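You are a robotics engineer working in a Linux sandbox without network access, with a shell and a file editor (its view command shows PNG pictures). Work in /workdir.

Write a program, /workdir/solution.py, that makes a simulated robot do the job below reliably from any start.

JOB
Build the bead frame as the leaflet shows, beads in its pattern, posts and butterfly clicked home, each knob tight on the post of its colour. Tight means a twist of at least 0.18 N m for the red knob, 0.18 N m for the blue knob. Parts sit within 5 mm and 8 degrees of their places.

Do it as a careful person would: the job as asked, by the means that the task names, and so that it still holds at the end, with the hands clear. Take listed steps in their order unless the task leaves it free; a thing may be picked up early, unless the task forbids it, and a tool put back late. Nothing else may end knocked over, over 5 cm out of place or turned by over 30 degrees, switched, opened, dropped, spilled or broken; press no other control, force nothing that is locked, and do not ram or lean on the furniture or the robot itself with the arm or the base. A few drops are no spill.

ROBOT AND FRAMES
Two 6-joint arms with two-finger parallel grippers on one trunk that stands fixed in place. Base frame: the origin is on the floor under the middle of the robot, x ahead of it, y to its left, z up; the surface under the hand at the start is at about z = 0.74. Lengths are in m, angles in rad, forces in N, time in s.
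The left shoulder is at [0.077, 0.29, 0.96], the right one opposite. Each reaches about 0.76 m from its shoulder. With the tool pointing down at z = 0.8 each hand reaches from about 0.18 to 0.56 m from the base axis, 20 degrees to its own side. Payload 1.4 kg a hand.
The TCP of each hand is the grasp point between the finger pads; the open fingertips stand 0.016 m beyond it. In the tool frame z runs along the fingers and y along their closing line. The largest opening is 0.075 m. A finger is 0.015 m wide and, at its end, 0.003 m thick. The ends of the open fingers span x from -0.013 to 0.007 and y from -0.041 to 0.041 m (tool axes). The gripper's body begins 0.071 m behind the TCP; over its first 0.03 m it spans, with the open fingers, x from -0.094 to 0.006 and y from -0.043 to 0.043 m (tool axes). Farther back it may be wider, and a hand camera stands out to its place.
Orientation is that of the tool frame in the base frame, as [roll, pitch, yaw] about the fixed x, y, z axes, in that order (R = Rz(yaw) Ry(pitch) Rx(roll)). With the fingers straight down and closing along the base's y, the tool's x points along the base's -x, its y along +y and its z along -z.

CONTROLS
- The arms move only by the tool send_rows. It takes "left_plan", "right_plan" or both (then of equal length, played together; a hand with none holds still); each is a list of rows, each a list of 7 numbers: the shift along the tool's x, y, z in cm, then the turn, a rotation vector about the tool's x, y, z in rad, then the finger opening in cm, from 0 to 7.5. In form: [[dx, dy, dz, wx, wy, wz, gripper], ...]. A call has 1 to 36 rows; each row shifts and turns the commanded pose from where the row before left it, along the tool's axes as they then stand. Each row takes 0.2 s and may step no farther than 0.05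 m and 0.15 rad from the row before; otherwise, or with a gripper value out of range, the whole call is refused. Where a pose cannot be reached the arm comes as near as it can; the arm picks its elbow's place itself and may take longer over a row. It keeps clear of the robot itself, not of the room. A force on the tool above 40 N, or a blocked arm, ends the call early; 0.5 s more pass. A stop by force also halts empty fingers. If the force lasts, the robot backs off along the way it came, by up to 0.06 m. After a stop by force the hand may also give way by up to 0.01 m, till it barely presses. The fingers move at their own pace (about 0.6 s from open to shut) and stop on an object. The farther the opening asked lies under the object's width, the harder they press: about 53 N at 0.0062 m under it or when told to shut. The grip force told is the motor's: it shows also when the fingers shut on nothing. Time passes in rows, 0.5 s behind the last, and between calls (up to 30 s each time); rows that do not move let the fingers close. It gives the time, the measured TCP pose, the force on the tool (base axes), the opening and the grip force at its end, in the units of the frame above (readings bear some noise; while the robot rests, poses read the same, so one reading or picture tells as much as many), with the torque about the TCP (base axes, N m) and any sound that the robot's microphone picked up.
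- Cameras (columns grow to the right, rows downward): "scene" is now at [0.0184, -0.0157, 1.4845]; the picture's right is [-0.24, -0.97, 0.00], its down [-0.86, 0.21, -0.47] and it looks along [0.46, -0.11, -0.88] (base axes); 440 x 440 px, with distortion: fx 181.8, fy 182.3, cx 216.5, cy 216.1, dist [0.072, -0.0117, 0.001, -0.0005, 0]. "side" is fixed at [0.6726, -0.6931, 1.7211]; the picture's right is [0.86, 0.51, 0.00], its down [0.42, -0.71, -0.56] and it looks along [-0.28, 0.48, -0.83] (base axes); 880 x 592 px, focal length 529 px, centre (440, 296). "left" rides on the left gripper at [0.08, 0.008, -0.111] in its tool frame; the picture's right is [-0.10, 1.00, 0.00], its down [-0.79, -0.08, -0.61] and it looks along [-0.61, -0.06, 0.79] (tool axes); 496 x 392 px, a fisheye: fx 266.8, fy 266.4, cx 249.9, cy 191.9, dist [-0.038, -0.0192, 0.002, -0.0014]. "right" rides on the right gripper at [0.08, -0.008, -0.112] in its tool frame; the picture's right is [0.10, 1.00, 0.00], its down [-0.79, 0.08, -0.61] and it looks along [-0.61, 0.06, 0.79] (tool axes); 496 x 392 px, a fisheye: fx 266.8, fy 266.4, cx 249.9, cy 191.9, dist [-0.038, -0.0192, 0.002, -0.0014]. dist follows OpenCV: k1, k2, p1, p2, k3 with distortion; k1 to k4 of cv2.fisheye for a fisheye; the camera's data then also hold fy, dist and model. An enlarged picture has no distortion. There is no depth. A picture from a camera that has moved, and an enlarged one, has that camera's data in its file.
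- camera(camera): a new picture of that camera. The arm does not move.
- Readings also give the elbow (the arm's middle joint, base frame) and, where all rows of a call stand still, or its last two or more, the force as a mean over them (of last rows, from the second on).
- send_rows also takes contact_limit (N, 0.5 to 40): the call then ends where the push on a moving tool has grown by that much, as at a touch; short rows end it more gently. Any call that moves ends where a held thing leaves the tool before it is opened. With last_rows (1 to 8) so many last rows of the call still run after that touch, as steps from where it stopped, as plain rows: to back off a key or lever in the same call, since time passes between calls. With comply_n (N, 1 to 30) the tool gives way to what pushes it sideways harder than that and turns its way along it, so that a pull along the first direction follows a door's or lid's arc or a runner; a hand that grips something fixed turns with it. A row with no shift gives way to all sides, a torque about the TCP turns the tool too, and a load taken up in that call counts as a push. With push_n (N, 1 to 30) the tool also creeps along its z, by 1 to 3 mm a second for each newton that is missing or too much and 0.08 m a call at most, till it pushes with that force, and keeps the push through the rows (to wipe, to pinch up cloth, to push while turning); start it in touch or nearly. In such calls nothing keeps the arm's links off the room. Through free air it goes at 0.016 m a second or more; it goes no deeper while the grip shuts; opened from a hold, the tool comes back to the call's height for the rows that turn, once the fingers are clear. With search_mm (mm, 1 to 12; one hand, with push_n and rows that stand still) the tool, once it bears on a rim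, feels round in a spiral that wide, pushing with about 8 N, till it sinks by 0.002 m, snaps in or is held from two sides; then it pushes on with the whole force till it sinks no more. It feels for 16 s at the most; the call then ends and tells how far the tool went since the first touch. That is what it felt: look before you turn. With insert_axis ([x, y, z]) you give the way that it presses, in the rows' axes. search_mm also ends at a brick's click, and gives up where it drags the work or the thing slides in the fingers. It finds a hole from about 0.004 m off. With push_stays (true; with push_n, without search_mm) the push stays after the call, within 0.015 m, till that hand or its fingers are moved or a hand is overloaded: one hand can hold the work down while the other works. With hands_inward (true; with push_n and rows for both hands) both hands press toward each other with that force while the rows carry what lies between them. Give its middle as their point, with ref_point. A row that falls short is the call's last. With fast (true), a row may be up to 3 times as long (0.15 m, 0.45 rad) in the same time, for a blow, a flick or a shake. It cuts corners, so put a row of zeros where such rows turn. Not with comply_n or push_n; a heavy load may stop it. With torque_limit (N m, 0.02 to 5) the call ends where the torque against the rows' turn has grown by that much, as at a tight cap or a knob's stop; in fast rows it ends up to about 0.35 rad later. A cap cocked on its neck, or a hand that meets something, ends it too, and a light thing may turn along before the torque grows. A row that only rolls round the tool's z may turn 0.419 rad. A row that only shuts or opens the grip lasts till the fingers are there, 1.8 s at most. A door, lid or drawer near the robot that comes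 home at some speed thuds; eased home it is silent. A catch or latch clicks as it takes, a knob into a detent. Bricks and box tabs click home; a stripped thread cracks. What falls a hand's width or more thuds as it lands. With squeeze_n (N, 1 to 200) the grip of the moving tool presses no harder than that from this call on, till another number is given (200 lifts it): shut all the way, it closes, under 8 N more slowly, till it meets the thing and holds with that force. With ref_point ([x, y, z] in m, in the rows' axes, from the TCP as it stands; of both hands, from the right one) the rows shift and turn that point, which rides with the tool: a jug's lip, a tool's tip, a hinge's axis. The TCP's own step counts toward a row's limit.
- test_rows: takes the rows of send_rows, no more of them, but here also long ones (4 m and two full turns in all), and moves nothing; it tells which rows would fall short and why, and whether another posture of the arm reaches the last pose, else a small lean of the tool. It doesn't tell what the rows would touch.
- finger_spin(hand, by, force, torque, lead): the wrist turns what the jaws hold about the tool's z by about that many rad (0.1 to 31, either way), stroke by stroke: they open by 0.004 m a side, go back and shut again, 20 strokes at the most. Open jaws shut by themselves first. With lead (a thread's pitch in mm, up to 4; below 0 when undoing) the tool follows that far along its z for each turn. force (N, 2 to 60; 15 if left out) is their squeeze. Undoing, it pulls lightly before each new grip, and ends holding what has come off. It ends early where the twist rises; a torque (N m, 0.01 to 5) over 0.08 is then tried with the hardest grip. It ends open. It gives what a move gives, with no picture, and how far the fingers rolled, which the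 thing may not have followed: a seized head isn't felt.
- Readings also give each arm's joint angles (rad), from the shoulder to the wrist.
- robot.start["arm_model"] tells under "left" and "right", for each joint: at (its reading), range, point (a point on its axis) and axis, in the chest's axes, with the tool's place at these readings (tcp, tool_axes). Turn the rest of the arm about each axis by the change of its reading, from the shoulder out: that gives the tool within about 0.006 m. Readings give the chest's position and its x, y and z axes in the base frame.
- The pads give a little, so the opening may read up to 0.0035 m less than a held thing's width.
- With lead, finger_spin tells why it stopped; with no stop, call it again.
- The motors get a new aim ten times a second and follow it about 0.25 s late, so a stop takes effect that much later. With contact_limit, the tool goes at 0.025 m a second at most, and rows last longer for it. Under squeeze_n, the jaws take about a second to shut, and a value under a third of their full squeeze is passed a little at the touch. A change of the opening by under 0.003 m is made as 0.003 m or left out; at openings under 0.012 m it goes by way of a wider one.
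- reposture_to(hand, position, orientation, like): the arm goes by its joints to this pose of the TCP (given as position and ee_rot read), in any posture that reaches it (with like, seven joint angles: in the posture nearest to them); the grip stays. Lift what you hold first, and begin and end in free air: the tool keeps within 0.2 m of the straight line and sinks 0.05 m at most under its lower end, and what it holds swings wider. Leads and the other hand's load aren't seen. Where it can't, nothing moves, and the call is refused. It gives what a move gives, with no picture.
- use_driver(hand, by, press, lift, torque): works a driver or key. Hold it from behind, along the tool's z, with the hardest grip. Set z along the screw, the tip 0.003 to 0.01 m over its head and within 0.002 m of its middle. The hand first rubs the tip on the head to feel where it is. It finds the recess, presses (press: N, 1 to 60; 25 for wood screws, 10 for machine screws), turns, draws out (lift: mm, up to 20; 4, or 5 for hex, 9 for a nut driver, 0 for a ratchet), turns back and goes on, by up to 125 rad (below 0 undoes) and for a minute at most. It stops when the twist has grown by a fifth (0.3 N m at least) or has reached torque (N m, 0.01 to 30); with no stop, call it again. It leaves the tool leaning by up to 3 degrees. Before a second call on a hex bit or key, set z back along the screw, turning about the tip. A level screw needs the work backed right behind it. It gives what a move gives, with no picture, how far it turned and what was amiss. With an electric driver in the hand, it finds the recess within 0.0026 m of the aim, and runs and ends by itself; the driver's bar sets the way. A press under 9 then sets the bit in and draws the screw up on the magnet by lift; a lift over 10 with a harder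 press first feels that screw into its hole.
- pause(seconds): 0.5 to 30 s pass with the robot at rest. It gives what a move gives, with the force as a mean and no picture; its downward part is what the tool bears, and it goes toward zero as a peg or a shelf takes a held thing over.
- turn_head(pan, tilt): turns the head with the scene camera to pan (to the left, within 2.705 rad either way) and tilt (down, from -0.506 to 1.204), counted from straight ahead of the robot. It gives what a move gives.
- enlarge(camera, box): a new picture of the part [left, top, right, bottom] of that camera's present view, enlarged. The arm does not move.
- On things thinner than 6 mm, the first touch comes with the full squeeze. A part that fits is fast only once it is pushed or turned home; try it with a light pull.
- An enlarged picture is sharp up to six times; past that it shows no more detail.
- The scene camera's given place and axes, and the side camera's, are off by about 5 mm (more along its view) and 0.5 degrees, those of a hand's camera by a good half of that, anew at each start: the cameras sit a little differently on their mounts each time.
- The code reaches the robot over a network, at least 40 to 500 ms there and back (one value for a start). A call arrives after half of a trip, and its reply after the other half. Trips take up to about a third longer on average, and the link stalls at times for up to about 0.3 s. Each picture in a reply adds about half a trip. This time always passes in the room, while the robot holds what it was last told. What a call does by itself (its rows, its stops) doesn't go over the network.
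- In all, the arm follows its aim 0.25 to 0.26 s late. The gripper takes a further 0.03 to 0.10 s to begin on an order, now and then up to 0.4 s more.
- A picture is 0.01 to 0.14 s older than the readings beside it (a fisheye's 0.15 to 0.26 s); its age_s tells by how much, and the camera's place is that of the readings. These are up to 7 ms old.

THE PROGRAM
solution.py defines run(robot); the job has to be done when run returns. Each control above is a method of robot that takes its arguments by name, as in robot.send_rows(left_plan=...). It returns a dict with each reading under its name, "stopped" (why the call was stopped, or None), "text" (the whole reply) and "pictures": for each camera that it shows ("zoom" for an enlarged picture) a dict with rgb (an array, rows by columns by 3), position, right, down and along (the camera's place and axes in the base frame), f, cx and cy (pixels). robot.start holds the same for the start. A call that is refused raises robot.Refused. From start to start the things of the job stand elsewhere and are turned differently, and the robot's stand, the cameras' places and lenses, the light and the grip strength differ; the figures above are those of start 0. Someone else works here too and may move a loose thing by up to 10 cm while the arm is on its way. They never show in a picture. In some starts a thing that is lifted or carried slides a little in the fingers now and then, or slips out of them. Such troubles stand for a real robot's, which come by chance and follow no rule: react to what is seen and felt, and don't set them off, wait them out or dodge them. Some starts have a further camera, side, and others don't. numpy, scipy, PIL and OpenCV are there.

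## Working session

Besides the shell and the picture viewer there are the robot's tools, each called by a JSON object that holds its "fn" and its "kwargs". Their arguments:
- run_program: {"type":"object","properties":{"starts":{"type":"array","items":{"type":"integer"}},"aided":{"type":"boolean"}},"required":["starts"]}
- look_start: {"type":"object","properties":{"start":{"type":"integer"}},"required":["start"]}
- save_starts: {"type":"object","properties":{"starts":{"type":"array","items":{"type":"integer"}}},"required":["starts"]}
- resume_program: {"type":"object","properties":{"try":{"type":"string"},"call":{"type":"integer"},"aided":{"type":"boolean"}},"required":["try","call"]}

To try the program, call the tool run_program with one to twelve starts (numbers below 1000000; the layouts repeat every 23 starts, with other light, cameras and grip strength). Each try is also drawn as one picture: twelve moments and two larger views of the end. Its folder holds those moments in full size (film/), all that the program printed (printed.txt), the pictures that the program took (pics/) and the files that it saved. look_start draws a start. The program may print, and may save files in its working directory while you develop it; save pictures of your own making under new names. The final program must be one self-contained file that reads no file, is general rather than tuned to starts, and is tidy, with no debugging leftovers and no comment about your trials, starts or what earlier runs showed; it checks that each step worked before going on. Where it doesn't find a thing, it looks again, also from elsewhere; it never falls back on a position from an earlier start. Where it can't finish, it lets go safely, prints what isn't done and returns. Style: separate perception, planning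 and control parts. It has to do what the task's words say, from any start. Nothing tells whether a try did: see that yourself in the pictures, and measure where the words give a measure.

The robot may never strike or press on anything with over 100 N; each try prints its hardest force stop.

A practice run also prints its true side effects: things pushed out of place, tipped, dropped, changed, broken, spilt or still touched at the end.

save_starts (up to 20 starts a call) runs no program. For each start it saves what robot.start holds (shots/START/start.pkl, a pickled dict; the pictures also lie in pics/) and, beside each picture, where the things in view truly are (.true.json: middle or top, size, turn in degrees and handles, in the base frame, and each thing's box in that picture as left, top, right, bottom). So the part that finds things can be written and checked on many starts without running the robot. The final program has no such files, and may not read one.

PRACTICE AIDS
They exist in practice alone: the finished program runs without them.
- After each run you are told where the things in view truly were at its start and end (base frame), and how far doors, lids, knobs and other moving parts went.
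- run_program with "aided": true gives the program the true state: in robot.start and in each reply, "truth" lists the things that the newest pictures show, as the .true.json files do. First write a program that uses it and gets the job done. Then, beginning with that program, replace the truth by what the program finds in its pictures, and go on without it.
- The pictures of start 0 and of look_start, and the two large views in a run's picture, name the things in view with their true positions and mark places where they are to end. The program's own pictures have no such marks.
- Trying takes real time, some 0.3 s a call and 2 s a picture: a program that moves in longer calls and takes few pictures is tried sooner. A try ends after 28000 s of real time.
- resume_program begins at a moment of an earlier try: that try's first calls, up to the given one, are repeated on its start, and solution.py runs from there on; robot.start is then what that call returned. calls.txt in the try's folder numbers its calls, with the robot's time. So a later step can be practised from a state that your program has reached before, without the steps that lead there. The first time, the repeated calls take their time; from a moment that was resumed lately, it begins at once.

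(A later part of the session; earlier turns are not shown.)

{"fn": "run_program", "kwargs": {"starts": [152,154,156,157,158,159,160,161,167,168,169,171]}}

```text
start 152: the program ran to its end; ended at 1960 s after 1560 calls; force stops 0; side effects: none; picture: runs/047_start152/film.png
truly, at the start (base frame, m): frame base middle [0.533, -0.077, 0.762], turned -90.0 degrees; wooden rod middle [0.606, 0.308, 0.827], turned 165.0 degrees; wooden rod middle [0.589, 0.245, 0.827], turned 165.0 degrees; wooden rod middle [0.573, 0.182, 0.827], turned 165.0 degrees; ball bead middle [0.401, 0.14, 0.757], turned -167.0 degrees; ball bead middle [0.335, -0.125, 0.757], turned 6.0 degrees; ball bead middle [0.311, 0.016, 0.757], turned 135.0 degrees; cube bead middle [0.313, 0.305, 0.757], turned -34.0 degrees; cube bead middle [0.464, 0.315, 0.757], turned 134.0 degrees; cube bead middle [0.41, -0.098, 0.757], turned -89.0 degrees; drum bead middle [0.331, 0.169, 0.757], turned 173.0 degrees; drum bead middle [0.421, 0.397, 0.757], turned -72.0 degrees; drum bead middle [0.421, 0.208, 0.757], turned -81.0 degrees; top rail middle [0.317, -0.339, 0.754], turned 101.0 degrees; red post middle [0.522, -0.32, 0.843], turned -85.0 degrees; red knob middle [0.43, -0.351, 0.75], turned 76.0 degrees
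truly, at the end (base frame, m): frame base middle [0.341, 0.006, 0.762], turned -89.0 degrees; wooden rod middle [0.343, -0.058, 0.842], turned 179.0 degrees; wooden rod middle [0.342, 0.006, 0.842], turned 125.0 degrees; wooden rod middle [0.34, 0.07, 0.842], turned 170.0 degrees; ball bead middle [0.343, 0.006, 0.836], turned -148.0 degrees; ball bead middle [0.339, 0.07, 0.801], turned 54.0 degrees; ball bead middle [0.343, -0.059, 0.871], turned -124.0 degrees; cube bead middle [0.341, 0.071, 0.871], turned 1.0 degrees; cube bead middle [0.343, -0.059, 0.836], turned 91.0 degrees; cube bead middle [0.342, 0.005, 0.801], turned -88.0 degrees; drum bead middle [0.343, -0.059, 0.801], turned 106.0 degrees; drum bead middle [0.342, 0.005, 0.871], turned 152.0 degrees; drum bead middle [0.339, 0.071, 0.836], turned -81.0 degrees; top rail middle [0.341, 0.006, 0.926], turned -89.0 degrees; red post middle [0.338, 0.141, 0.858], turned 2.0 degrees; red knob middle [0.338, 0.141, 0.951], turned 0.0 degrees
The bead frame is built.

start 154: the program ran to its end; ended at 2306 s after 1726 calls; force stops 0; side effects: none; picture: runs/047_start154/film.png
truly, at the start (base frame, m): frame base middle [0.512, -0.074, 0.762], turned -89.0 degrees; wooden rod middle [0.639, 0.3, 0.827], turned -166.0 degrees; wooden rod middle [0.655, 0.237, 0.827], turned -166.0 degrees; wooden rod middle [0.671, 0.174, 0.827], turned -166.0 degrees; ball bead middle [0.381, -0.043, 0.757], turned -124.0 degrees; ball bead middle [0.358, 0.122, 0.757], turned 154.0 degrees; ball bead middle [0.312, 0.383, 0.757], turned 15.0 degrees; cube bead middle [0.546, 0.296, 0.757], turned -76.0 degrees; cube bead middle [0.479, 0.436, 0.757], turned -129.0 degrees; cube bead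 middle [0.3, -0.08, 0.757], turned 113.0 degrees; drum bead middle [0.537, 0.195, 0.757], turned 123.0 degrees; drum bead middle [0.305, 0.009, 0.757], turned 164.0 degrees; drum bead middle [0.394, 0.324, 0.757], turned -62.0 degrees; top rail middle [0.313, -0.419, 0.754], turned 105.0 degrees; red post middle [0.451, -0.384, 0.843], turned -86.0 degrees; red knob middle [0.299, -0.15, 0.75], turned -140.0 degrees
truly, at the end (base frame, m): frame base middle [0.351, 0.051, 0.762], turned -87.0 degrees; wooden rod middle [0.347, 0.115, 0.842], turned 82.0 degrees; wooden rod middle [0.351, 0.051, 0.842], turned 102.0 degrees; wooden rod middle [0.354, -0.013, 0.842], turned 137.0 degrees; ball bead middle [0.351, 0.051, 0.836], turned -129.0 degrees; ball bead middle [0.355, -0.013, 0.871], turned 71.0 degrees; ball bead middle [0.347, 0.116, 0.801], turned 97.0 degrees; cube bead middle [0.347, 0.115, 0.871], turned 4.0 degrees; cube bead middle [0.355, -0.013, 0.836], turned 93.0 degrees; cube bead middle [0.351, 0.052, 0.801], turned 3.0 degrees; drum bead middle [0.351, 0.05, 0.871], turned 9.0 degrees; drum bead middle [0.354, -0.013, 0.801], turned -85.0 degrees; drum bead middle [0.348, 0.116, 0.836], turned 131.0 degrees; top rail middle [0.35, 0.051, 0.926], turned -87.0 degrees; red post middle [0.343, 0.186, 0.858], turned 3.0 degrees; red knob middle [0.343, 0.186, 0.951], turned -3.0 degrees
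The bead frame is built.

start 156: the program ran to its end; ended at 2090 s after 1542 calls; force stops 0; side effects: none; picture: runs/047_start156/film.png
truly, at the start (base frame, m): frame base middle [0.489, -0.011, 0.762], turned -94.0 degrees; wooden rod middle [0.501, 0.393, 0.827], turned -174.0 degrees; wooden rod middle [0.509, 0.328, 0.827], turned -174.0 degrees; wooden rod middle [0.516, 0.264, 0.827], turned -174.0 degrees; ball bead middle [0.322, 0.171, 0.757], turned -10.0 degrees; ball bead middle [0.402, 0.248, 0.757], turned 83.0 degrees; ball bead middle [0.617, 0.41, 0.757], turned -81.0 degrees; cube bead middle [0.411, 0.322, 0.757], turned 151.0 degrees; cube bead middle [0.317, 0.299, 0.757], turned 99.0 degrees; cube bead middle [0.243, 0.107, 0.757], turned 92.0 degrees; drum bead middle [0.35, 0.086, 0.757], turned 73.0 degrees; drum bead middle [0.367, 0.439, 0.757], turned -125.0 degrees; drum bead middle [0.269, 0.422, 0.757], turned 137.0 degrees; top rail middle [0.326, -0.4, 0.754], turned -81.0 degrees; red post middle [0.53, -0.302, 0.843], turned -62.0 degrees; red knob middle [0.369, 0.022, 0.75], turned 90.0 degrees
truly, at the end (base frame, m): frame base middle [0.305, 0.027, 0.762], turned -87.0 degrees; wooden rod middle [0.302, 0.091, 0.842], turned 27.0 degrees; wooden rod middle [0.306, 0.027, 0.842], turned 5.0 degrees; wooden rod middle [0.309, -0.037, 0.842], turned 144.0 degrees; ball bead middle [0.305, 0.027, 0.836], turned 28.0 degrees; ball bead middle [0.302, 0.092, 0.801], turned 86.0 degrees; ball bead middle [0.309, -0.036, 0.871], turned -164.0 degrees; cube bead middle [0.309, -0.036, 0.836], turned 3.0 degrees; cube bead middle [0.302, 0.092, 0.871], turned 3.0 degrees; cube bead middle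 [0.306, 0.027, 0.801], turned -177.0 degrees; drum bead middle [0.306, 0.027, 0.871], turned -178.0 degrees; drum bead middle [0.302, 0.092, 0.836], turned 56.0 degrees; drum bead middle [0.31, -0.037, 0.801], turned -71.0 degrees; top rail middle [0.305, 0.028, 0.926], turned 93.0 degrees; red post middle [0.298, 0.162, 0.858], turned 3.0 degrees; red knob middle [0.298, 0.162, 0.951], turned 177.0 degrees
The bead frame is built.

start 157: the program ran to its end; ended at 1858 s after 1417 calls; force stops 0; side effects: none; picture: runs/047_start157/film.png
truly, at the start (base frame, m): frame base middle [0.535, -0.038, 0.762], turned -95.0 degrees; wooden rod middle [0.569, 0.335, 0.827], turned 173.0 degrees; wooden rod middle [0.561, 0.271, 0.827], turned 173.0 degrees; wooden rod middle [0.554, 0.206, 0.827], turned 173.0 degrees; ball bead middle [0.316, 0.472, 0.757], turned 55.0 degrees; ball bead middle [0.363, 0.073, 0.757], turned 53.0 degrees; ball bead middle [0.396, 0.227, 0.757], turned 133.0 degrees; cube bead middle [0.575, 0.448, 0.757], turned 86.0 degrees; cube bead middle [0.402, -0.002, 0.757], turned 171.0 degrees; cube bead middle [0.702, 0.161, 0.757], turned 68.0 degrees; drum bead middle [0.309, 0.163, 0.757], turned 41.0 degrees; drum bead middle [0.341, 0.339, 0.757], turned -15.0 degrees; drum bead middle [0.478, 0.334, 0.757], turned 89.0 degrees; top rail middle [0.375, -0.219, 0.754], turned -94.0 degrees; red post middle [0.539, -0.363, 0.843], turned -110.0 degrees; red knob middle [0.296, -0.049, 0.75], turned 148.0 degrees
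truly, at the end (base frame, m): frame base middle [0.351, -0.016, 0.762], turned -94.0 degrees; wooden rod middle [0.347, -0.08, 0.842], turned 167.0 degrees; wooden rod middle [0.355, 0.048, 0.842], turned 53.0 degrees; wooden rod middle [0.351, -0.016, 0.842], turned 120.0 degrees; ball bead middle [0.352, -0.017, 0.836], turned -120.0 degrees; ball bead middle [0.354, 0.048, 0.801], turned -146.0 degrees; ball bead middle [0.346, -0.08, 0.871], turned 156.0 degrees; cube bead middle [0.347, -0.081, 0.836], turned 87.0 degrees; cube bead middle [0.352, -0.017, 0.801], turned 177.0 degrees; cube bead middle [0.355, 0.047, 0.871], turned -4.0 degrees; drum bead middle [0.346, -0.081, 0.801], turned -114.0 degrees; drum bead middle [0.355, 0.047, 0.836], turned -5.0 degrees; drum bead middle [0.351, -0.016, 0.871], turned -84.0 degrees; top rail middle [0.351, -0.016, 0.926], turned -94.0 degrees; red post middle [0.359, 0.119, 0.858], turned -4.0 degrees; red knob middle [0.359, 0.119, 0.951], turned -100.0 degrees
The bead frame is built.

start 158: the program ran to its end; ended at 1327 s after 1032 calls; force stops 2, the hardest at 43 N; side effects: bf rail is still touched; picture: runs/047_start158/film.png
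truly, at the start (base frame, m): frame base middle [0.5, -0.005, 0.762], turned -90.0 degrees; wooden rod middle [0.607, 0.411, 0.827], turned 171.0 degrees; wooden rod middle [0.597, 0.347, 0.827], turned 171.0 degrees; wooden rod middle [0.588, 0.282, 0.827], turned 171.0 degrees; ball bead middle [0.451, 0.318, 0.757], turned 86.0 degrees; ball bead middle [0.364, -0.069, 0.757], turned 80.0 degrees; ball bead middle [0.387, 0.459, 0.757], turned 127.0 degrees; cube bead middle [0.355, 0.159, 0.757], turned -163.0 degrees; cube bead middle [0.499, 0.494, 0.757], turned 139.0 degrees; cube bead middle [0.378, 0.019, 0.757], turned -82.0 degrees; drum bead middle [0.326, 0.246, 0.757], turned -24.0 degrees; drum bead middle [0.413, 0.246, 0.757], turned 10.0 degrees; drum bead middle [0.495, 0.212, 0.757], turned -67.0 degrees; top rail middle [0.313, -0.279, 0.754], turned -81.0 degrees; red post middle [0.663, -0.277, 0.843], turned -94.0 degrees; red knob middle [0.523, -0.234, 0.75], turned 169.0 degrees
truly, at the end (base frame, m): frame base middle [0.417, -0.324, 0.774], turned -123.0 degrees; wooden rod middle [0.378, -0.381, 0.849], turned 134.0 degrees; wooden rod middle [0.412, -0.33, 0.854], turned -180.0 degrees; wooden rod middle [0.448, -0.277, 0.858], turned 0.0 degrees; ball bead middle [0.45, -0.274, 0.818], turned 52.0 degrees; ball bead middle [0.377, -0.382, 0.878], turned -112.0 degrees; ball bead middle [0.412, -0.33, 0.848], turned -97.0 degrees; cube bead middle [0.414, -0.327, 0.813], turned 148.0 degrees; cube bead middle [0.379, -0.38, 0.843], turned 69.0 degrees; cube bead middle [0.445, -0.279, 0.888], turned 60.0 degrees; drum bead middle [0.41, -0.332, 0.883], turned -101.0 degrees; drum bead middle [0.38, -0.379, 0.808], turned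 -62.0 degrees; drum bead middle [0.447, -0.277, 0.853], turned -102.0 degrees; top rail middle [0.326, -0.399, 1.014], turned -20.0 degrees; red post middle [0.487, -0.218, 0.879], turned -124.0 degrees; red knob middle [0.533, -0.244, 0.751], turned 164.0 degrees
Giving up: the same step has failed again and again.
Not built in: rail, red knob, blue knob, butterfly.

start 159: the program ran to its end; ended at 2171 s after 1542 calls; force stops 0; side effects: none; picture: runs/047_start159/film.png
truly, at the start (base frame, m): frame base middle [0.528, -0.144, 0.762], turned 99.0 degrees; wooden rod middle [0.575, 0.23, 0.827], turned 176.0 degrees; wooden rod middle [0.571, 0.165, 0.827], turned 176.0 degrees; wooden rod middle [0.567, 0.1, 0.827], turned 176.0 degrees; ball bead middle [0.36, 0.303, 0.757], turned 104.0 degrees; ball bead middle [0.472, 0.258, 0.757], turned 29.0 degrees; ball bead middle [0.341, -0.036, 0.757], turned -21.0 degrees; cube bead middle [0.36, -0.133, 0.757], turned -174.0 degrees; cube bead middle [0.358, 0.369, 0.757], turned 21.0 degrees; cube bead middle [0.696, 0.285, 0.757], turned -67.0 degrees; drum bead middle [0.363, 0.107, 0.757], turned -117.0 degrees; drum bead middle [0.35, 0.19, 0.757], turned -87.0 degrees; drum bead middle [0.534, 0.364, 0.757], turned -58.0 degrees; top rail middle [0.364, -0.429, 0.754], turned 89.0 degrees; red post middle [0.6, -0.418, 0.843], turned -102.0 degrees; red knob middle [0.299, -0.176, 0.75], turned -35.0 degrees
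truly, at the end (base frame, m): frame base middle [0.344, 0.016, 0.762], turned 92.0 degrees; wooden rod middle [0.346, -0.048, 0.842], turned 178.0 degrees; wooden rod middle [0.344, 0.016, 0.842], turned -166.0 degrees; wooden rod middle [0.342, 0.08, 0.842], turned -168.0 degrees; ball bead middle [0.341, 0.08, 0.871], turned 175.0 degrees; ball bead middle [0.343, 0.016, 0.836], turned 27.0 degrees; ball bead middle [0.346, -0.047, 0.801], turned 55.0 degrees; cube bead middle [0.342, 0.081, 0.836], turned -179.0 degrees; cube bead middle [0.343, 0.017, 0.801], turned 2.0 degrees; cube bead middle [0.345, -0.047, 0.871], turned -89.0 degrees; drum bead middle [0.344, 0.016, 0.871], turned -68.0 degrees; drum bead middle [0.345, -0.047, 0.836], turned 98.0 degrees; drum bead middle [0.342, 0.08, 0.801], turned -56.0 degrees; top rail middle [0.344, 0.016, 0.926], turned -88.0 degrees; red post middle [0.348, -0.119, 0.858], turned 2.0 degrees; red knob middle [0.348, -0.118, 0.951], turned 76.0 degrees
The bead frame is built.

start 160: the program ran to its end; ended at 2623 s after 1663 calls; force stops 0; side effects: none; picture: runs/047_start160/film.png
truly, at the start (base frame, m): frame base middle [0.509, -0.142, 0.762], turned -78.0 degrees; wooden rod middle [0.58, 0.235, 0.827], turned 180.0 degrees; wooden rod middle [0.58, 0.17, 0.827], turned 180.0 degrees; wooden rod middle [0.58, 0.105, 0.827], turned 180.0 degrees; ball bead middle [0.392, 0.218, 0.757], turned 59.0 degrees; ball bead middle [0.494, 0.25, 0.757], turned 111.0 degrees; ball bead middle [0.496, 0.155, 0.757], turned 176.0 degrees; cube bead middle [0.323, 0.294, 0.757], turned 63.0 degrees; cube bead middle [0.334, -0.067, 0.757], turned 57.0 degrees; cube bead middle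 [0.436, 0.081, 0.757], turned -177.0 degrees; drum bead middle [0.486, 0.321, 0.757], turned -7.0 degrees; drum bead middle [0.682, 0.279, 0.757], turned -57.0 degrees; drum bead middle [0.316, 0.19, 0.757], turned 55.0 degrees; top rail middle [0.322, -0.334, 0.754], turned -105.0 degrees; red post middle [0.608, -0.423, 0.843], turned -90.0 degrees; red knob middle [0.54, -0.476, 0.75], turned -166.0 degrees
truly, at the end (base frame, m): frame base middle [0.341, 0.048, 0.762], turned -93.0 degrees; wooden rod middle [0.344, 0.112, 0.842], turned 64.0 degrees; wooden rod middle [0.341, 0.048, 0.842], turned 51.0 degrees; wooden rod middle [0.338, -0.016, 0.842], turned 80.0 degrees; ball bead middle [0.338, -0.015, 0.871], turned 38.0 degrees; ball bead middle [0.342, 0.049, 0.836], turned 106.0 degrees; ball bead middle [0.344, 0.112, 0.801], turned -68.0 degrees; cube bead middle [0.345, 0.112, 0.871], turned -3.0 degrees; cube bead middle [0.342, 0.048, 0.801], turned -3.0 degrees; cube bead middle [0.338, -0.016, 0.836], turned 177.0 degrees; drum bead middle [0.339, -0.016, 0.801], turned -87.0 degrees; drum bead middle [0.342, 0.048, 0.871], turned -140.0 degrees; drum bead middle [0.344, 0.113, 0.836], turned -96.0 degrees; top rail middle [0.341, 0.049, 0.926], turned 87.0 degrees; red post middle [0.348, 0.183, 0.858], turned -3.0 degrees; red knob middle [0.348, 0.183, 0.951], turned 80.0 degrees
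The bead frame is built.

start 161: the program ran to its end; ended at 1655 s after 1405 calls; force stops 0; side effects: none; picture: runs/047_start161/film.png
truly, at the start (base frame, m): frame base middle [0.468, -0.183, 0.762], turned -91.0 degrees; wooden rod middle [0.537, 0.181, 0.827], turned 177.0 degrees; wooden rod middle [0.534, 0.116, 0.827], turned 177.0 degrees; wooden rod middle [0.531, 0.051, 0.827], turned 177.0 degrees; ball bead middle [0.288, -0.102, 0.757], turned -140.0 degrees; ball bead middle [0.399, 0.05, 0.757], turned -10.0 degrees; ball bead middle [0.624, 0.166, 0.757], turned -168.0 degrees; cube bead middle [0.289, 0.246, 0.757], turned -87.0 degrees; cube bead middle [0.319, 0.364, 0.757], turned 53.0 degrees; cube bead middle [0.502, 0.268, 0.757], turned -24.0 degrees; drum bead middle [0.478, 0.343, 0.757], turned -124.0 degrees; drum bead middle [0.228, 0.032, 0.757], turned 132.0 degrees; drum bead middle [0.369, 0.294, 0.757], turned 169.0 degrees; top rail middle [0.247, -0.426, 0.754], turned -82.0 degrees; red post middle [0.524, -0.452, 0.843], turned -101.0 degrees; red knob middle [0.352, -0.306, 0.75], turned 63.0 degrees
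truly, at the end (base frame, m): frame base middle [0.232, 0.004, 0.762], turned -114.0 degrees; wooden rod middle [0.258, 0.062, 0.842], turned 10.0 degrees; wooden rod middle [0.232, 0.004, 0.842], turned 146.0 degrees; wooden rod middle [0.206, -0.055, 0.842], turned 167.0 degrees; ball bead middle [0.258, 0.063, 0.801], turned -131.0 degrees; ball bead middle [0.233, 0.004, 0.836], turned -33.0 degrees; ball bead middle [0.206, -0.055, 0.871], turned 102.0 degrees; cube bead middle [0.258, 0.063, 0.871], turned 156.0 degrees; cube bead middle [0.205, -0.054, 0.836], turned -24.0 degrees; cube bead middle [0.231, 0.004, 0.801], turned 156.0 degrees; drum bead middle [0.206, -0.056, 0.801], turned 154.0 degrees; drum bead middle [0.259, 0.063, 0.836], turned -69.0 degrees; drum bead middle [0.232, 0.003, 0.871], turned 29.0 degrees; top rail middle [0.232, 0.004, 0.926], turned 66.0 degrees; red post middle [0.288, 0.127, 0.858], turned -23.0 degrees; red knob middle [0.288, 0.127, 0.951], turned -42.0 degrees
The bead frame is built.

start 167: the program ran to its end; ended at 1955 s after 1521 calls; force stops 0; side effects: none; picture: runs/047_start167/film.png
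truly, at the start (base frame, m): frame base middle [0.487, -0.04, 0.762], turned -95.0 degrees; wooden rod middle [0.563, 0.323, 0.827], turned -176.0 degrees; wooden rod middle [0.567, 0.258, 0.827], turned -176.0 degrees; wooden rod middle [0.571, 0.193, 0.827], turned -176.0 degrees; ball bead middle [0.43, 0.478, 0.757], turned 12.0 degrees; ball bead middle [0.325, 0.043, 0.757], turned -67.0 degrees; ball bead middle [0.447, 0.256, 0.757], turned 179.0 degrees; cube bead middle [0.284, 0.195, 0.757], turned -62.0 degrees; cube bead middle [0.36, 0.192, 0.757], turned 75.0 degrees; cube bead middle [0.456, 0.371, 0.757], turned -93.0 degrees; drum bead middle [0.326, -0.058, 0.757], turned -54.0 degrees; drum bead middle [0.369, 0.327, 0.757], turned -137.0 degrees; drum bead middle [0.691, 0.261, 0.757], turned 88.0 degrees; top rail middle [0.345, -0.453, 0.754], turned 104.0 degrees; red post middle [0.649, -0.335, 0.843], turned -103.0 degrees; red knob middle [0.468, -0.292, 0.75], turned -156.0 degrees
truly, at the end (base frame, m): frame base middle [0.35, 0.037, 0.762], turned -88.0 degrees; wooden rod middle [0.347, 0.101, 0.842], turned -168.0 degrees; wooden rod middle [0.35, 0.037, 0.842], turned 171.0 degrees; wooden rod middle [0.353, -0.027, 0.842], turned -176.0 degrees; ball bead middle [0.352, -0.026, 0.871], turned -122.0 degrees; ball bead middle [0.347, 0.101, 0.801], turned 11.0 degrees; ball bead middle [0.349, 0.038, 0.836], turned -168.0 degrees; cube bead middle [0.352, -0.027, 0.836], turned -87.0 degrees; cube bead middle [0.349, 0.038, 0.801], turned -178.0 degrees; cube bead middle [0.348, 0.102, 0.871], turned -178.0 degrees; drum bead middle [0.352, -0.028, 0.801], turned 101.0 degrees; drum bead middle [0.347, 0.102, 0.836],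 turned -116.0 degrees; drum bead middle [0.349, 0.037, 0.871], turned 79.0 degrees; top rail middle [0.35, 0.038, 0.926], turned -87.0 degrees; red post middle [0.344, 0.172, 0.858], turned 2.0 degrees; red knob middle [0.344, 0.172, 0.951], turned -8.0 degrees
The bead frame is built.

start 168: the program ran to its end; ended at 1800 s after 1436 calls; force stops 0; side effects: none; picture: runs/047_start168/film.png
truly, at the start (base frame, m): frame base middle [0.466, -0.116, 0.762], turned -91.0 degrees; wooden rod middle [0.442, 0.24, 0.827], turned 158.0 degrees; wooden rod middle [0.418, 0.179, 0.827], turned 158.0 degrees; wooden rod middle [0.394, 0.119, 0.827], turned 158.0 degrees; ball bead middle [0.298, 0.134, 0.757], turned 110.0 degrees; ball bead middle [0.252, -0.052, 0.757], turned 47.0 degrees; ball bead middle [0.267, 0.226, 0.757], turned 163.0 degrees; cube bead middle [0.358, 0.362, 0.757], turned -141.0 degrees; cube bead middle [0.676, 0.222, 0.757], turned -49.0 degrees; cube bead middle [0.335, -0.061, 0.757], turned 141.0 degrees; drum bead middle [0.257, 0.302, 0.757], turned 29.0 degrees; drum bead middle [0.328, 0.019, 0.757], turned 149.0 degrees; drum bead middle [0.575, 0.398, 0.757], turned -57.0 degrees; top rail middle [0.318, -0.437, 0.754], turned -97.0 degrees; red post middle [0.583, -0.384, 0.843], turned -118.0 degrees; red knob middle [0.235, -0.379, 0.75], turned 8.0 degrees
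truly, at the end (base frame, m): frame base middle [0.355, -0.343, 0.762], turned -104.0 degrees; wooden rod middle [0.339, -0.405, 0.842], turned 154.0 degrees; wooden rod middle [0.355, -0.343, 0.842], turned 39.0 degrees; wooden rod middle [0.371, -0.281, 0.842], turned 24.0 degrees; ball bead middle [0.355, -0.342, 0.836], turned 115.0 degrees; ball bead middle [0.372, -0.281, 0.801], turned -178.0 degrees; ball bead middle [0.338, -0.405, 0.871], turned 95.0 degrees; cube bead middle [0.338, -0.405, 0.836], turned 162.0 degrees; cube bead middle [0.372, -0.282, 0.871], turned 165.0 degrees; cube bead middle [0.355, -0.343, 0.801], turned 76.0 degrees; drum bead middle [0.356, -0.342, 0.871], turned -53.0 degrees; drum bead middle [0.339, -0.405, 0.801], turned -18.0 degrees; drum bead middle [0.37, -0.281, 0.836], turned -54.0 degrees; top rail middle [0.356, -0.343, 0.926], turned -104.0 degrees; red post middle [0.389, -0.212, 0.858], turned -15.0 degrees; red knob middle [0.389, -0.212, 0.951], turned -84.0 degrees
The bead frame is built.

start 169: the program ran to its end; ended at 362 s after 200 calls; force stops 0; side effects: none; picture: runs/047_start169/film.png
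truly, at the start (base frame, m): frame base middle [0.299, -0.36, 0.762], turned 93.0 degrees; wooden rod middle [0.466, 0.005, 0.827], turned -176.0 degrees; wooden rod middle [0.471, -0.059, 0.827], turned -176.0 degrees; wooden rod middle [0.475, -0.124, 0.827], turned -176.0 degrees; ball bead middle [0.26, -0.123, 0.757], turned -52.0 degrees; ball bead middle [0.513, -0.278, 0.757], turned 117.0 degrees; ball bead middle [0.337, 0.171, 0.757], turned 170.0 degrees; cube bead middle [0.328, -0.105, 0.757], turned 174.0 degrees; cube bead middle [0.659, -0.036, 0.757], turned 119.0 degrees; cube bead middle [0.39, -0.101, 0.757], turned 32.0 degrees; drum bead middle [0.372, 0.0, 0.757], turned 141.0 degrees; drum bead middle [0.673, 0.053, 0.757], turned 166.0 degrees; drum bead middle [0.239, 0.104, 0.757], turned -49.0 degrees; top rail middle [0.24, -0.727, 0.754], turned 104.0 degrees; red post middle [0.448, -0.649, 0.843], turned -83.0 degrees; red knob middle [0.528, -0.4, 0.75], turned 86.0 degrees
truly, at the end (base frame, m): frame base middle [0.233, -0.374, 0.762], turned 93.0 degrees; wooden rod middle [0.466, 0.005, 0.827], turned -176.0 degrees; wooden rod middle [0.471, -0.059, 0.827], turned -176.0 degrees; wooden rod middle [0.475, -0.124, 0.827], turned -176.0 degrees; ball bead middle [0.26, -0.123, 0.757], turned -52.0 degrees; ball bead middle [0.513, -0.278, 0.757], turned 117.0 degrees; ball bead middle [0.337, 0.171, 0.757], turned 170.0 degrees; cube bead middle [0.328, -0.105, 0.757], turned 174.0 degrees; cube bead middle [0.659, -0.036, 0.757], turned 119.0 degrees; cube bead middle [0.39, -0.101, 0.757], turned 32.0 degrees; drum bead middle [0.372, 0.0, 0.757], turned 141.0 degrees; drum bead middle [0.673, 0.053, 0.757], turned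 166.0 degrees; drum bead middle [0.239, 0.104, 0.757], turned -49.0 degrees; top rail middle [0.24, -0.727, 0.754], turned 104.0 degrees; red post middle [0.448, -0.649, 0.843], turned -83.0 degrees; red knob middle [0.286, -0.599, 0.75], turned 114.0 degrees
Giving up: the same step has failed again and again.
Not built in: rod, rod, rod, ball, cube, drum, drum, ball, cube, cube, drum, ball, red post, blue post, rail, red knob, blue knob, butterfly.

start 171: the program ran to its end; ended at 270 s after 169 calls; force stops 0; side effects: none; picture: runs/047_start171/film.png
truly, at the start (base frame, m): frame base middle [0.479, -0.146, 0.762], turned -93.0 degrees; wooden rod middle [0.451, 0.241, 0.827], turned -171.0 degrees; wooden rod middle [0.461, 0.177, 0.827], turned -171.0 degrees; wooden rod middle [0.472, 0.113, 0.827], turned -171.0 degrees; ball bead middle [0.346, 0.067, 0.757], turned 172.0 degrees; ball bead middle [0.347, 0.319, 0.757], turned -75.0 degrees; ball bead middle [0.241, 0.111, 0.757], turned 87.0 degrees; cube bead middle [0.267, 0.006, 0.757], turned -138.0 degrees; cube bead middle [0.421, 0.35, 0.757], turned -49.0 degrees; cube bead middle [0.327, 0.159, 0.757], turned 106.0 degrees; drum bead middle [0.322, -0.087, 0.757], turned -134.0 degrees; drum bead middle [0.252, 0.275, 0.757], turned 118.0 degrees; drum bead middle [0.242, 0.2, 0.757], turned -115.0 degrees; top rail middle [0.297, -0.394, 0.754], turned -85.0 degrees; red post middle [0.481, -0.444, 0.843], turned -91.0 degrees; red knob middle [0.574, -0.514, 0.75], turned 59.0 degrees
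truly, at the end (base frame, m): frame base middle [0.479, -0.146, 0.762], turned -93.0 degrees; wooden rod middle [0.451, 0.241, 0.827], turned -171.0 degrees; wooden rod middle [0.461, 0.177, 0.827], turned -171.0 degrees; wooden rod middle [0.472, 0.113, 0.827], turned -171.0 degrees; ball bead middle [0.346, 0.067, 0.757], turned 172.0 degrees; ball bead middle [0.347, 0.319, 0.757], turned -75.0 degrees; ball bead middle [0.241, 0.111, 0.757], turned 87.0 degrees; cube bead middle [0.267, 0.006, 0.757], turned -138.0 degrees; cube bead middle [0.421, 0.35, 0.757], turned -49.0 degrees; cube bead middle [0.327, 0.159, 0.757], turned 106.0 degrees; drum bead middle [0.322, -0.087, 0.757], turned -134.0 degrees; drum bead middle [0.252, 0.275, 0.757], turned 118.0 degrees; drum bead middle [0.242, 0.2, 0.757], turned -115.0 degrees; top rail middle [0.547, -0.472, 0.754], turned 88.0 degrees; red post middle [0.481, -0.444, 0.843], turned -92.0 degrees; red knob middle [0.606, -0.515, 0.75], turned 65.0 degrees
Giving up: the same step has failed again and again.
Not built in: rod, rod, rod, ball, cube, drum, drum, ball, cube, cube, drum, ball, red post, blue post, rail, red knob, blue knob, butterfly.
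```

```bash
cd /workdir; for r in runs/047_*; do echo "== $(basename $r): $(grep -h "PRINT\|rake\|press_home\|reclaim\|LEARNED\|SLID\|Trace\|Error" $r/log.txt | sed -E 's/ [0-9]+s\]/]/; s/PRINT Trouble: //; s/ +/ /g; s/(rake [a-z ]*).*/\1/; s/LEARNED.*/L/' | tr '\n' ' ' | cut -c1-900)"; done
```

```text
== 047_start152: [49] the base has been moved. [1225] rake blue knob  [1560] PRINT The bead frame is built. 
== 047_start154: [102] the drum is not where it was seen. [1565] L [1588] L [1613] L [1638] L [1649] the butterfly does not go in. [1684] L [1726] PRINT The bead frame is built. 
== 047_start156: [328] the rod is not where it was seen. [377] L [1377] L [1404] L [1428] L [1450] L [1461] the butterfly does not go in. [1497] L [1542] PRINT The bead frame is built. 
== 047_start157: [662] rake cube  [1417] PRINT The bead frame is built. 
== 047_start158: [855] L [886] L [914] L [926] the frame is not where it was seen. [966] L [978] the frame is not where it was seen. [988] the frame is not to be found. [998] the frame is not to be found. [1008] the frame is not to be found. [1018] the frame is not to be found. [1018] PRINT Giving up: the same step has failed again and again. [1031] the right hand does not get down to the table. [1032] PRINT Not built in: rail, red knob, blue knob, butterfly. 
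== 047_start159: [78] the cube is not where it was seen. [835] L [1542] PRINT The bead frame is built. 
== 047_start160: [388] L [1252] L [1519] L [1546] L [1573] L [1603] L [1615] the butterfly does not go in. [1663] PRINT The bead frame is built. 
== 047_start161: [1045] the red knob is not in its place. [1055] reclaim red knob [1364] L [1405] PRINT The bead frame is built. 
== 047_start167: [79] the cube is not where it was seen. [762] L [1521] PRINT The bead frame is built. 
== 047_start168: [416] the drum is not where it was seen. [702] the drum has slipped out of the right hand. [1436] PRINT The bead frame is built. 
== 047_start169: [51] the base has been moved. [160] a thing that has to be moved is out of reach. [168] a thing that has to be moved is out of reach. [176] a thing that has to be moved is out of reach. [184] a thing that has to be moved is out of reach. [192] a thing that has to be moved is out of reach. [200] a thing that has to be moved is out of reach. [200] PRINT Giving up: the same step has failed again and again. [200] PRINT Not built in: rod, rod, rod, ball, cube, drum, drum, ball, cube, cube, drum, ball, red post, blue post, rail, red knob, blue knob, butterfly. 
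== 047_start171: [124] a thing that has to be moved is out of reach. [135] a thing that has to be moved is out of reach. [145] a thing that has to be moved is out of reach. [153] a thing that has to be moved is out of reach. [161] a thing that has to be moved is out of reach. [169] a thing that has to be moved is out of reach. [169] PRINT Giving up: the same step has failed again and again. [169] PRINT Not built in: rod, rod, rod, ball, cube, drum, drum, ball, cube, cube, drum, ball, red post, blue post, rail, red knob, blue knob, butterfly. 
```

```bash
cd /workdir && awk '/BUILD 14/{f=1} f' runs/047_start158/log.txt | cut -c1-190 | head -75
```

```text
[812 1026s] BUILD 14 rail
[812 1026s] empty_hand
[812 1026s]   plan right rail [ 0.341 -0.4    0.755] slant 20 cost 0.6 to [0.332 0.001 0.911]
[812 1026s] take right
[815 1035s]   fit rail 1 (0.6 -1.4 2.2 | -0.2 0.0 -0.3) sup 0.96 mer 0.95 n 265
[817 1035s]   refine rail 2 (-0.0 0.1 -0.1 | -0.1 -0.0 -0.0) sup 0.96 mer 0.94 n 383 z 0.7423
[820 1038s]   fit rail 1 (0.0 -0.8 0.6 | -0.0 0.0 0.1) sup 0.94 mer 0.93 n 259
[824 1038s]   refine rail 4 (-0.1 0.5 -0.1 | -0.1 -0.0 -0.0) sup 0.96 mer 0.94 n 582 z 0.7414
[828 1044s]   gripping (-0.7 1.0 0.1 | -0.1 0.5 0.1)
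[830 1047s] hover right rail
[832 1054s]   fit rail 1 (0.6 0.3 1.7 | 0.5 -0.0 -0.1) sup 0.83 mer 0.79 n 229
[832 1054s]   fit rail 1 (0.9 -1.4 4.1 | 1.4 0.1 -0.2) sup 0.86 mer 0.82 n 217
[832 1054s]   fit rail 1 (0.9 -2.4 4.4 | 1.6 0.0 -0.2) sup 0.92 mer 0.90 n 216
[835 1054s]   refine rail 3 (0.1 1.6 -0.8 | -0.1 -0.1 -0.0) sup 0.51 mer 0.46 n 353 z 0.9792
[836 1054s]   fit base 1 (-2.3 1.7 0.2 | 0.0 -0.0 0.2) sup 0.98 mer 0.98 n 252
[837 1054s]   fit rail 1 (-5.0 3.0 -0.1 | -0.1 -0.0 1.1) sup 0.99 mer 0.99 n 166
[840 1059s]   refine base 1 (-0.1 -0.1 0.0 | -0.0 0.0 -0.0) sup 1.00 mer 1.00 n 266 z 0.7402
[841 1059s]   fit rail 1 (0.0 -0.6 0.0 | -0.1 -0.0 -0.0) sup 1.00 mer 1.00 n 153
[841 1059s]   miss (-0.6 -0.7 54.2 | -0.5 0.2 0.1)
[843 1061s]   refine base 1 (0.0 -0.0 0.0 | -0.0 -0.0 -0.0) sup 0.99 mer 0.99 n 267 z 0.7402
[844 1061s]   fit rail 1 (0.0 0.1 0.0 | -0.1 -0.0 -0.2) sup 0.98 mer 0.99 n 150
[844 1061s]   miss (0.3 1.3 48.8 | -0.1 0.0 0.0)
[846 1063s]   refine base 1 (0.1 0.0 0.0 | -0.0 -0.0 -0.0) sup 0.99 mer 0.99 n 267 z 0.7403
[847 1063s]   fit rail 1 (-0.1 0.3 0.0 | -0.1 -0.0 -0.0) sup 0.99 mer 0.99 n 152
[847 1063s]   miss (0.6 1.8 47.8 | 0.1 -0.1 -0.1)
[849 1064s]   refine base 1 (-0.0 -0.0 -0.0 | 0.0 0.0 0.0) sup 0.99 mer 0.99 n 267 z 0.7403
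[850 1064s]   fit rail 1 (0.0 0.4 0.0 | -0.0 -0.0 -0.1) sup 0.99 mer 1.00 n 152
[850 1064s]   miss (0.7 2.0 46.9 | 0.4 -0.4 -0.1)
[852 1070s]   bear (0.9 1.5 44.4 | 0.0 0.0 0.0)
[853 1074s]   bear (0.7 1.7 44.3 | 0.0 0.0 0.0)
[854 1091s]   call send_rows right {'push_n': 8, 'search_mm': 4} F [-5.0, -3.7, 3.2] w 0.0398 the right tool went since the first touch: [0.0005, -0.0001, -0.0011]
[855 1095s]   bear (1.7 1.4 42.7 | 0.0 0.0 0.0)
[855 1095s] LEARNED [ 0.4179 -3.9289  4.7949]
[860 1098s]   fit rail 1 (4.7 -2.4 1.1 | 0.4 0.2 -0.8) sup 0.93 mer 0.90 n 202
[863 1098s]   refine rail 3 (0.3 0.5 -0.4 | 0.0 -0.2 -0.1) sup 0.57 mer 0.53 n 335 z 0.9732
[864 1098s]   fit base 1 (0.1 0.1 0.3 | 0.0 -0.0 0.0) sup 0.99 mer 0.99 n 251
[865 1098s]   fit rail 1 (-4.2 1.2 -0.0 | -0.1 -0.0 0.9) sup 0.97 mer 0.98 n 155
[868 1103s]   refine base 1 (-0.1 -0.1 0.0 | -0.0 0.0 -0.0) sup 0.99 mer 0.99 n 267 z 0.7403
[869 1103s]   fit rail 1 (-0.7 0.1 -0.0 | -0.1 -0.0 0.2) sup 0.99 mer 0.99 n 157
[869 1103s]   miss (0.1 -1.3 53.0 | -0.5 -0.2 0.2)
[871 1105s]   refine base 1 (0.0 0.0 -0.0 | -0.0 0.0 0.0) sup 0.98 mer 0.98 n 267 z 0.7403
[872 1105s]   fit rail 1 (-1.5 -1.5 -0.1 | -0.1 -0.0 -0.1) sup 0.98 mer 0.98 n 156
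[872 1105s]   miss (-1.2 -1.8 50.9 | -0.4 -0.2 0.2)
[874 1107s]   refine base 1 (-0.0 -0.0 0.0 | 0.0 0.0 -0.0) sup 0.99 mer 0.99 n 267 z 0.7403
[875 1107s]   fit rail 1 (1.3 2.1 0.0 | -0.1 -0.0 0.2) sup 0.99 mer 0.99 n 156
[875 1107s]   miss (0.8 0.7 48.7 | -0.1 -0.3 0.2)
[877 1109s]   refine base 1 (0.0 -0.0 -0.0 | -0.0 -0.0 0.0) sup 0.99 mer 0.99 n 267 z 0.7403
[878 1109s]   fit rail 1 (-0.3 -0.3 0.0 | -0.1 -0.0 -0.0) sup 1.00 mer 1.00 n 153
[878 1109s]   miss (0.3 0.4 46.4 | -0.1 -0.3 0.2)
[880 1114s]   bear (0.2 2.9 37.7 | 0.0 0.0 0.0)
[881 1118s]   bear (-0.6 2.8 32.6 | 0.0 0.0 0.0)
[882 1122s]   bear (-0.9 2.6 30.8 | 0.0 0.0 0.0)
[883 1126s]   bear (-1.1 2.0 27.9 | 0.0 0.0 0.0)
[884 1130s]   bear (-0.9 2.0 27.6 | 0.0 0.0 0.0)
[885 1133s]   bear (-1.2 2.1 26.5 | 0.0 0.0 0.0)
[886 1136s]   bear (-1.0 2.1 26.5 | 0.0 0.0 0.0)
[886 1136s] LEARNED [-0.4636  6.9861 -7.101 ]
[890 1140s]   fit rail 1 (4.6 2.6 -3.4 | 5.7 -0.0 -0.9) sup 0.97 mer 0.96 n 183
[893 1140s]   refine rail 3 (0.2 -1.6 0.5 | 0.3 0.2 -0.1) sup 0.96 mer 0.94 n 309 z 0.9548
[894 1140s]   fit base 1 (0.3 -7.1 5.6 | -0.3 0.1 1.1) sup 0.85 mer 0.77 n 246
[895 1140s]   fit rail 1 (-2.6 0.7 -0.0 | -0.0 -0.0 0.3) sup 0.97 mer 0.98 n 155
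[898 1145s]   refine base 1 (7.4 -13.9 -3.5 | 0.1 -0.1 2.7) sup 0.56 mer 0.49 n 235 z 0.7421
[899 1145s]   fit rail 1 (-1.2 0.7 0.1 | 0.1 -0.0 -0.8) sup 0.94 mer 0.95 n 143
[899 1145s]   miss (-7.8 16.2 54.8 | -0.2 0.3 -3.6)
[901 1147s]   refine base 1 (4.9 -8.2 0.2 | 0.0 0.1 1.6) sup 0.67 mer 0.59 n 258 z 0.7422
[902 1147s]   fit rail 1 (-1.3 1.4 0.1 | 0.1 0.0 -1.5) sup 0.94 mer 0.94 n 147
[902 1147s]   miss (-7.9 10.7 49.6 | 0.1 0.1 -3.1)
[904 1148s]   refine base 1 (5.8 -4.3 3.9 | -0.7 -0.0 2.2) sup 0.91 mer 0.84 n 257 z 0.7461
[905 1148s]   fit rail 1 (0.3 1.0 0.1 | 0.1 0.0 -1.2) sup 0.94 mer 0.94 n 144
[905 1148s]   miss (-4.8 4.1 45.0 | 0.7 -0.1 -3.5)
[907 1150s]   refine base 1 (6.4 -2.4 -0.4 | -0.0 0.1 2.1) sup 0.89 mer 0.83 n 256 z 0.7457
[908 1150s]   fit rail 1 (0.1 -0.1 0.1 | 0.0 0.0 -0.8) sup 0.88 mer 0.86 n 141
[908 1150s]   miss (-8.0 2.3 48.4 | 0.2 -0.1 -3.0)
[910 1156s]   bear (-0.7 -6.3 40.2 | 0.0 0.0 0.0)
[911 1160s]   bear (-0.2 -7.5 35.3 | 0.0 0.0 0.0)
```

```bash
cd /workdir && grep -v "  fit\|refine\|unmoved" runs/047_start171/log.txt | cut -c1-220 | head -40; echo; grep -v "  fit\|refine\|unmoved" runs/047_start169/log.txt | cut -c1-220 | head -30
```

```text
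[18 16s] calibrate 
[65 109s]   calibrated 13 ('left', [-0.3, -0.3, -0.5, 0.5, -0.9, -1.5], [3.0, -0.0, -3.0]) ('right', [0.1, -0.6, -0.4, 6.2, 0.1, 1.9], [27.0, -1.0, -6.0])
[65 109s] look_again
[74 121s]   gone [] new [] missing ['red knob'] base [ 0.48   -0.1453] -92.5
[74 121s] set_up_base
[74 121s] empty_hand
[74 121s]   plan right rail [ 0.299 -0.395  0.754] slant 5 cost 3.4 to [ 0.56 -0.48  0.74]
[74 121s] take right
[90 142s]   gripping (0.6 0.7 -0.7 | -0.1 -0.3 -0.2)
[92 145s] put_down right 
[103 180s]   putting (-3.3 -1.3 10.1 | -0.8 1.4 -0.1)
[115 190s] look_again
[124 203s]   gone [] new [('red knob', [0.607, -0.512, 0.75], 0, np.float64(0.76))] missing [] base [ 0.4801 -0.1453] -92.5
[124 203s] make_sure red knob
[124 203s] PRINT Trouble: a thing that has to be moved is out of reach.
[124 203s] recover
[124 203s] look_again
[132 203s]   gone [] new [('red knob', [0.607, -0.512, 0.758], 90, np.float64(0.8))] missing [] base [ 0.4801 -0.1453] -92.5
[132 203s] set_up_base
[132 203s] empty_hand
[132 203s] make_sure red knob
[135 235s]   made sure red knob 90 0 0.95 (-2.4 -7.5 -7.2 | 0.0 0.0 0.0)
[135 235s] PRINT Trouble: a thing that has to be moved is out of reach.
[135 235s] recover
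[136 241s] look_again
[145 246s]   gone [] new [] missing [] base [ 0.4801 -0.1453] -92.5
[145 246s] set_up_base
[145 246s] empty_hand
[145 246s] PRINT Trouble: a thing that has to be moved is out of reach.
[145 246s] recover
[145 246s] look_again
[153 246s]   gone [] new [] missing [] base [ 0.4801 -0.1453] -92.5
[153 246s] set_up_base
[153 246s] empty_hand
[153 246s] PRINT Trouble: a thing that has to be moved is out of reach.
[153 246s] recover
[153 246s] look_again
[161 246s]   gone [] new [] missing [] base [ 0.4801 -0.1453] -92.5
[161 246s] set_up_base
[161 246s] empty_hand

[18 15s] calibrate 
[51 87s] PRINT Trouble: the base has been moved.
[51 87s] recover
[51 87s] look_again
[59 87s]   gone [('butterfly', [0.47, -0.804, 0.788])] new [('butterfly', [0.463, -0.792, 0.788], 0, np.float64(0.82)), ('cube', [0.386, -0.102, 0.758], 0, np.float64(0.78))] missing ['rail', 'drum'] base [ 0.2288 -0.374
[59 87s] calibrate 
[110 223s]   calibrated 21 ('left', [0.0, -0.6, -0.1, 0.3, -0.6, 0.5], [3.0, 3.0, -3.0]) ('right', [0.9, 0.1, 0.5, -1.3, 3.0, -4.0], [-1.0, 6.0, 1.0])
[110 223s] look_again
[119 230s]   gone [] new [('rail', [0.238, -0.726, 0.754], 0, np.float64(0.77))] missing ['drum'] base [ 0.2309 -0.3731] 93.1
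[119 230s] set_up_base
[119 230s] empty_hand
[119 230s] make_sure butterfly
[122 244s]   made sure butterfly 0 0 1.13 (-8.3 5.6 0.0 | 0.0 0.0 0.0)
[122 244s] make_sure cube
[125 252s]   made sure cube 0 0 1.03 (-1.7 1.4 -0.0 | 0.0 0.0 0.0)
[125 252s]   plan right red knob [ 0.525 -0.398  0.75 ] slant 45 cost 4.0 to [ 0.28 -0.6   0.74]
[125 252s] take right
[136 273s]   gripping (0.1 0.1 0.6 | -0.0 -0.1 -0.2)
[138 276s] put_down right 
[144 286s]   putting (-0.7 -0.1 0.7 | -0.0 0.3 0.0)
[151 293s] look_again
[160 301s]   gone [] new [] missing ['drum'] base [ 0.2309 -0.3731] 93.1
[160 301s] PRINT Trouble: a thing that has to be moved is out of reach.
[160 301s] recover
[160 301s] look_again
[168 301s]   gone [] new [] missing ['drum'] base [ 0.2309 -0.3731] 93.1
[168 301s] set_up_base
[168 301s] empty_hand
[168 301s] PRINT Trouble: a thing that has to be moved is out of reach.
[168 301s] recover
```

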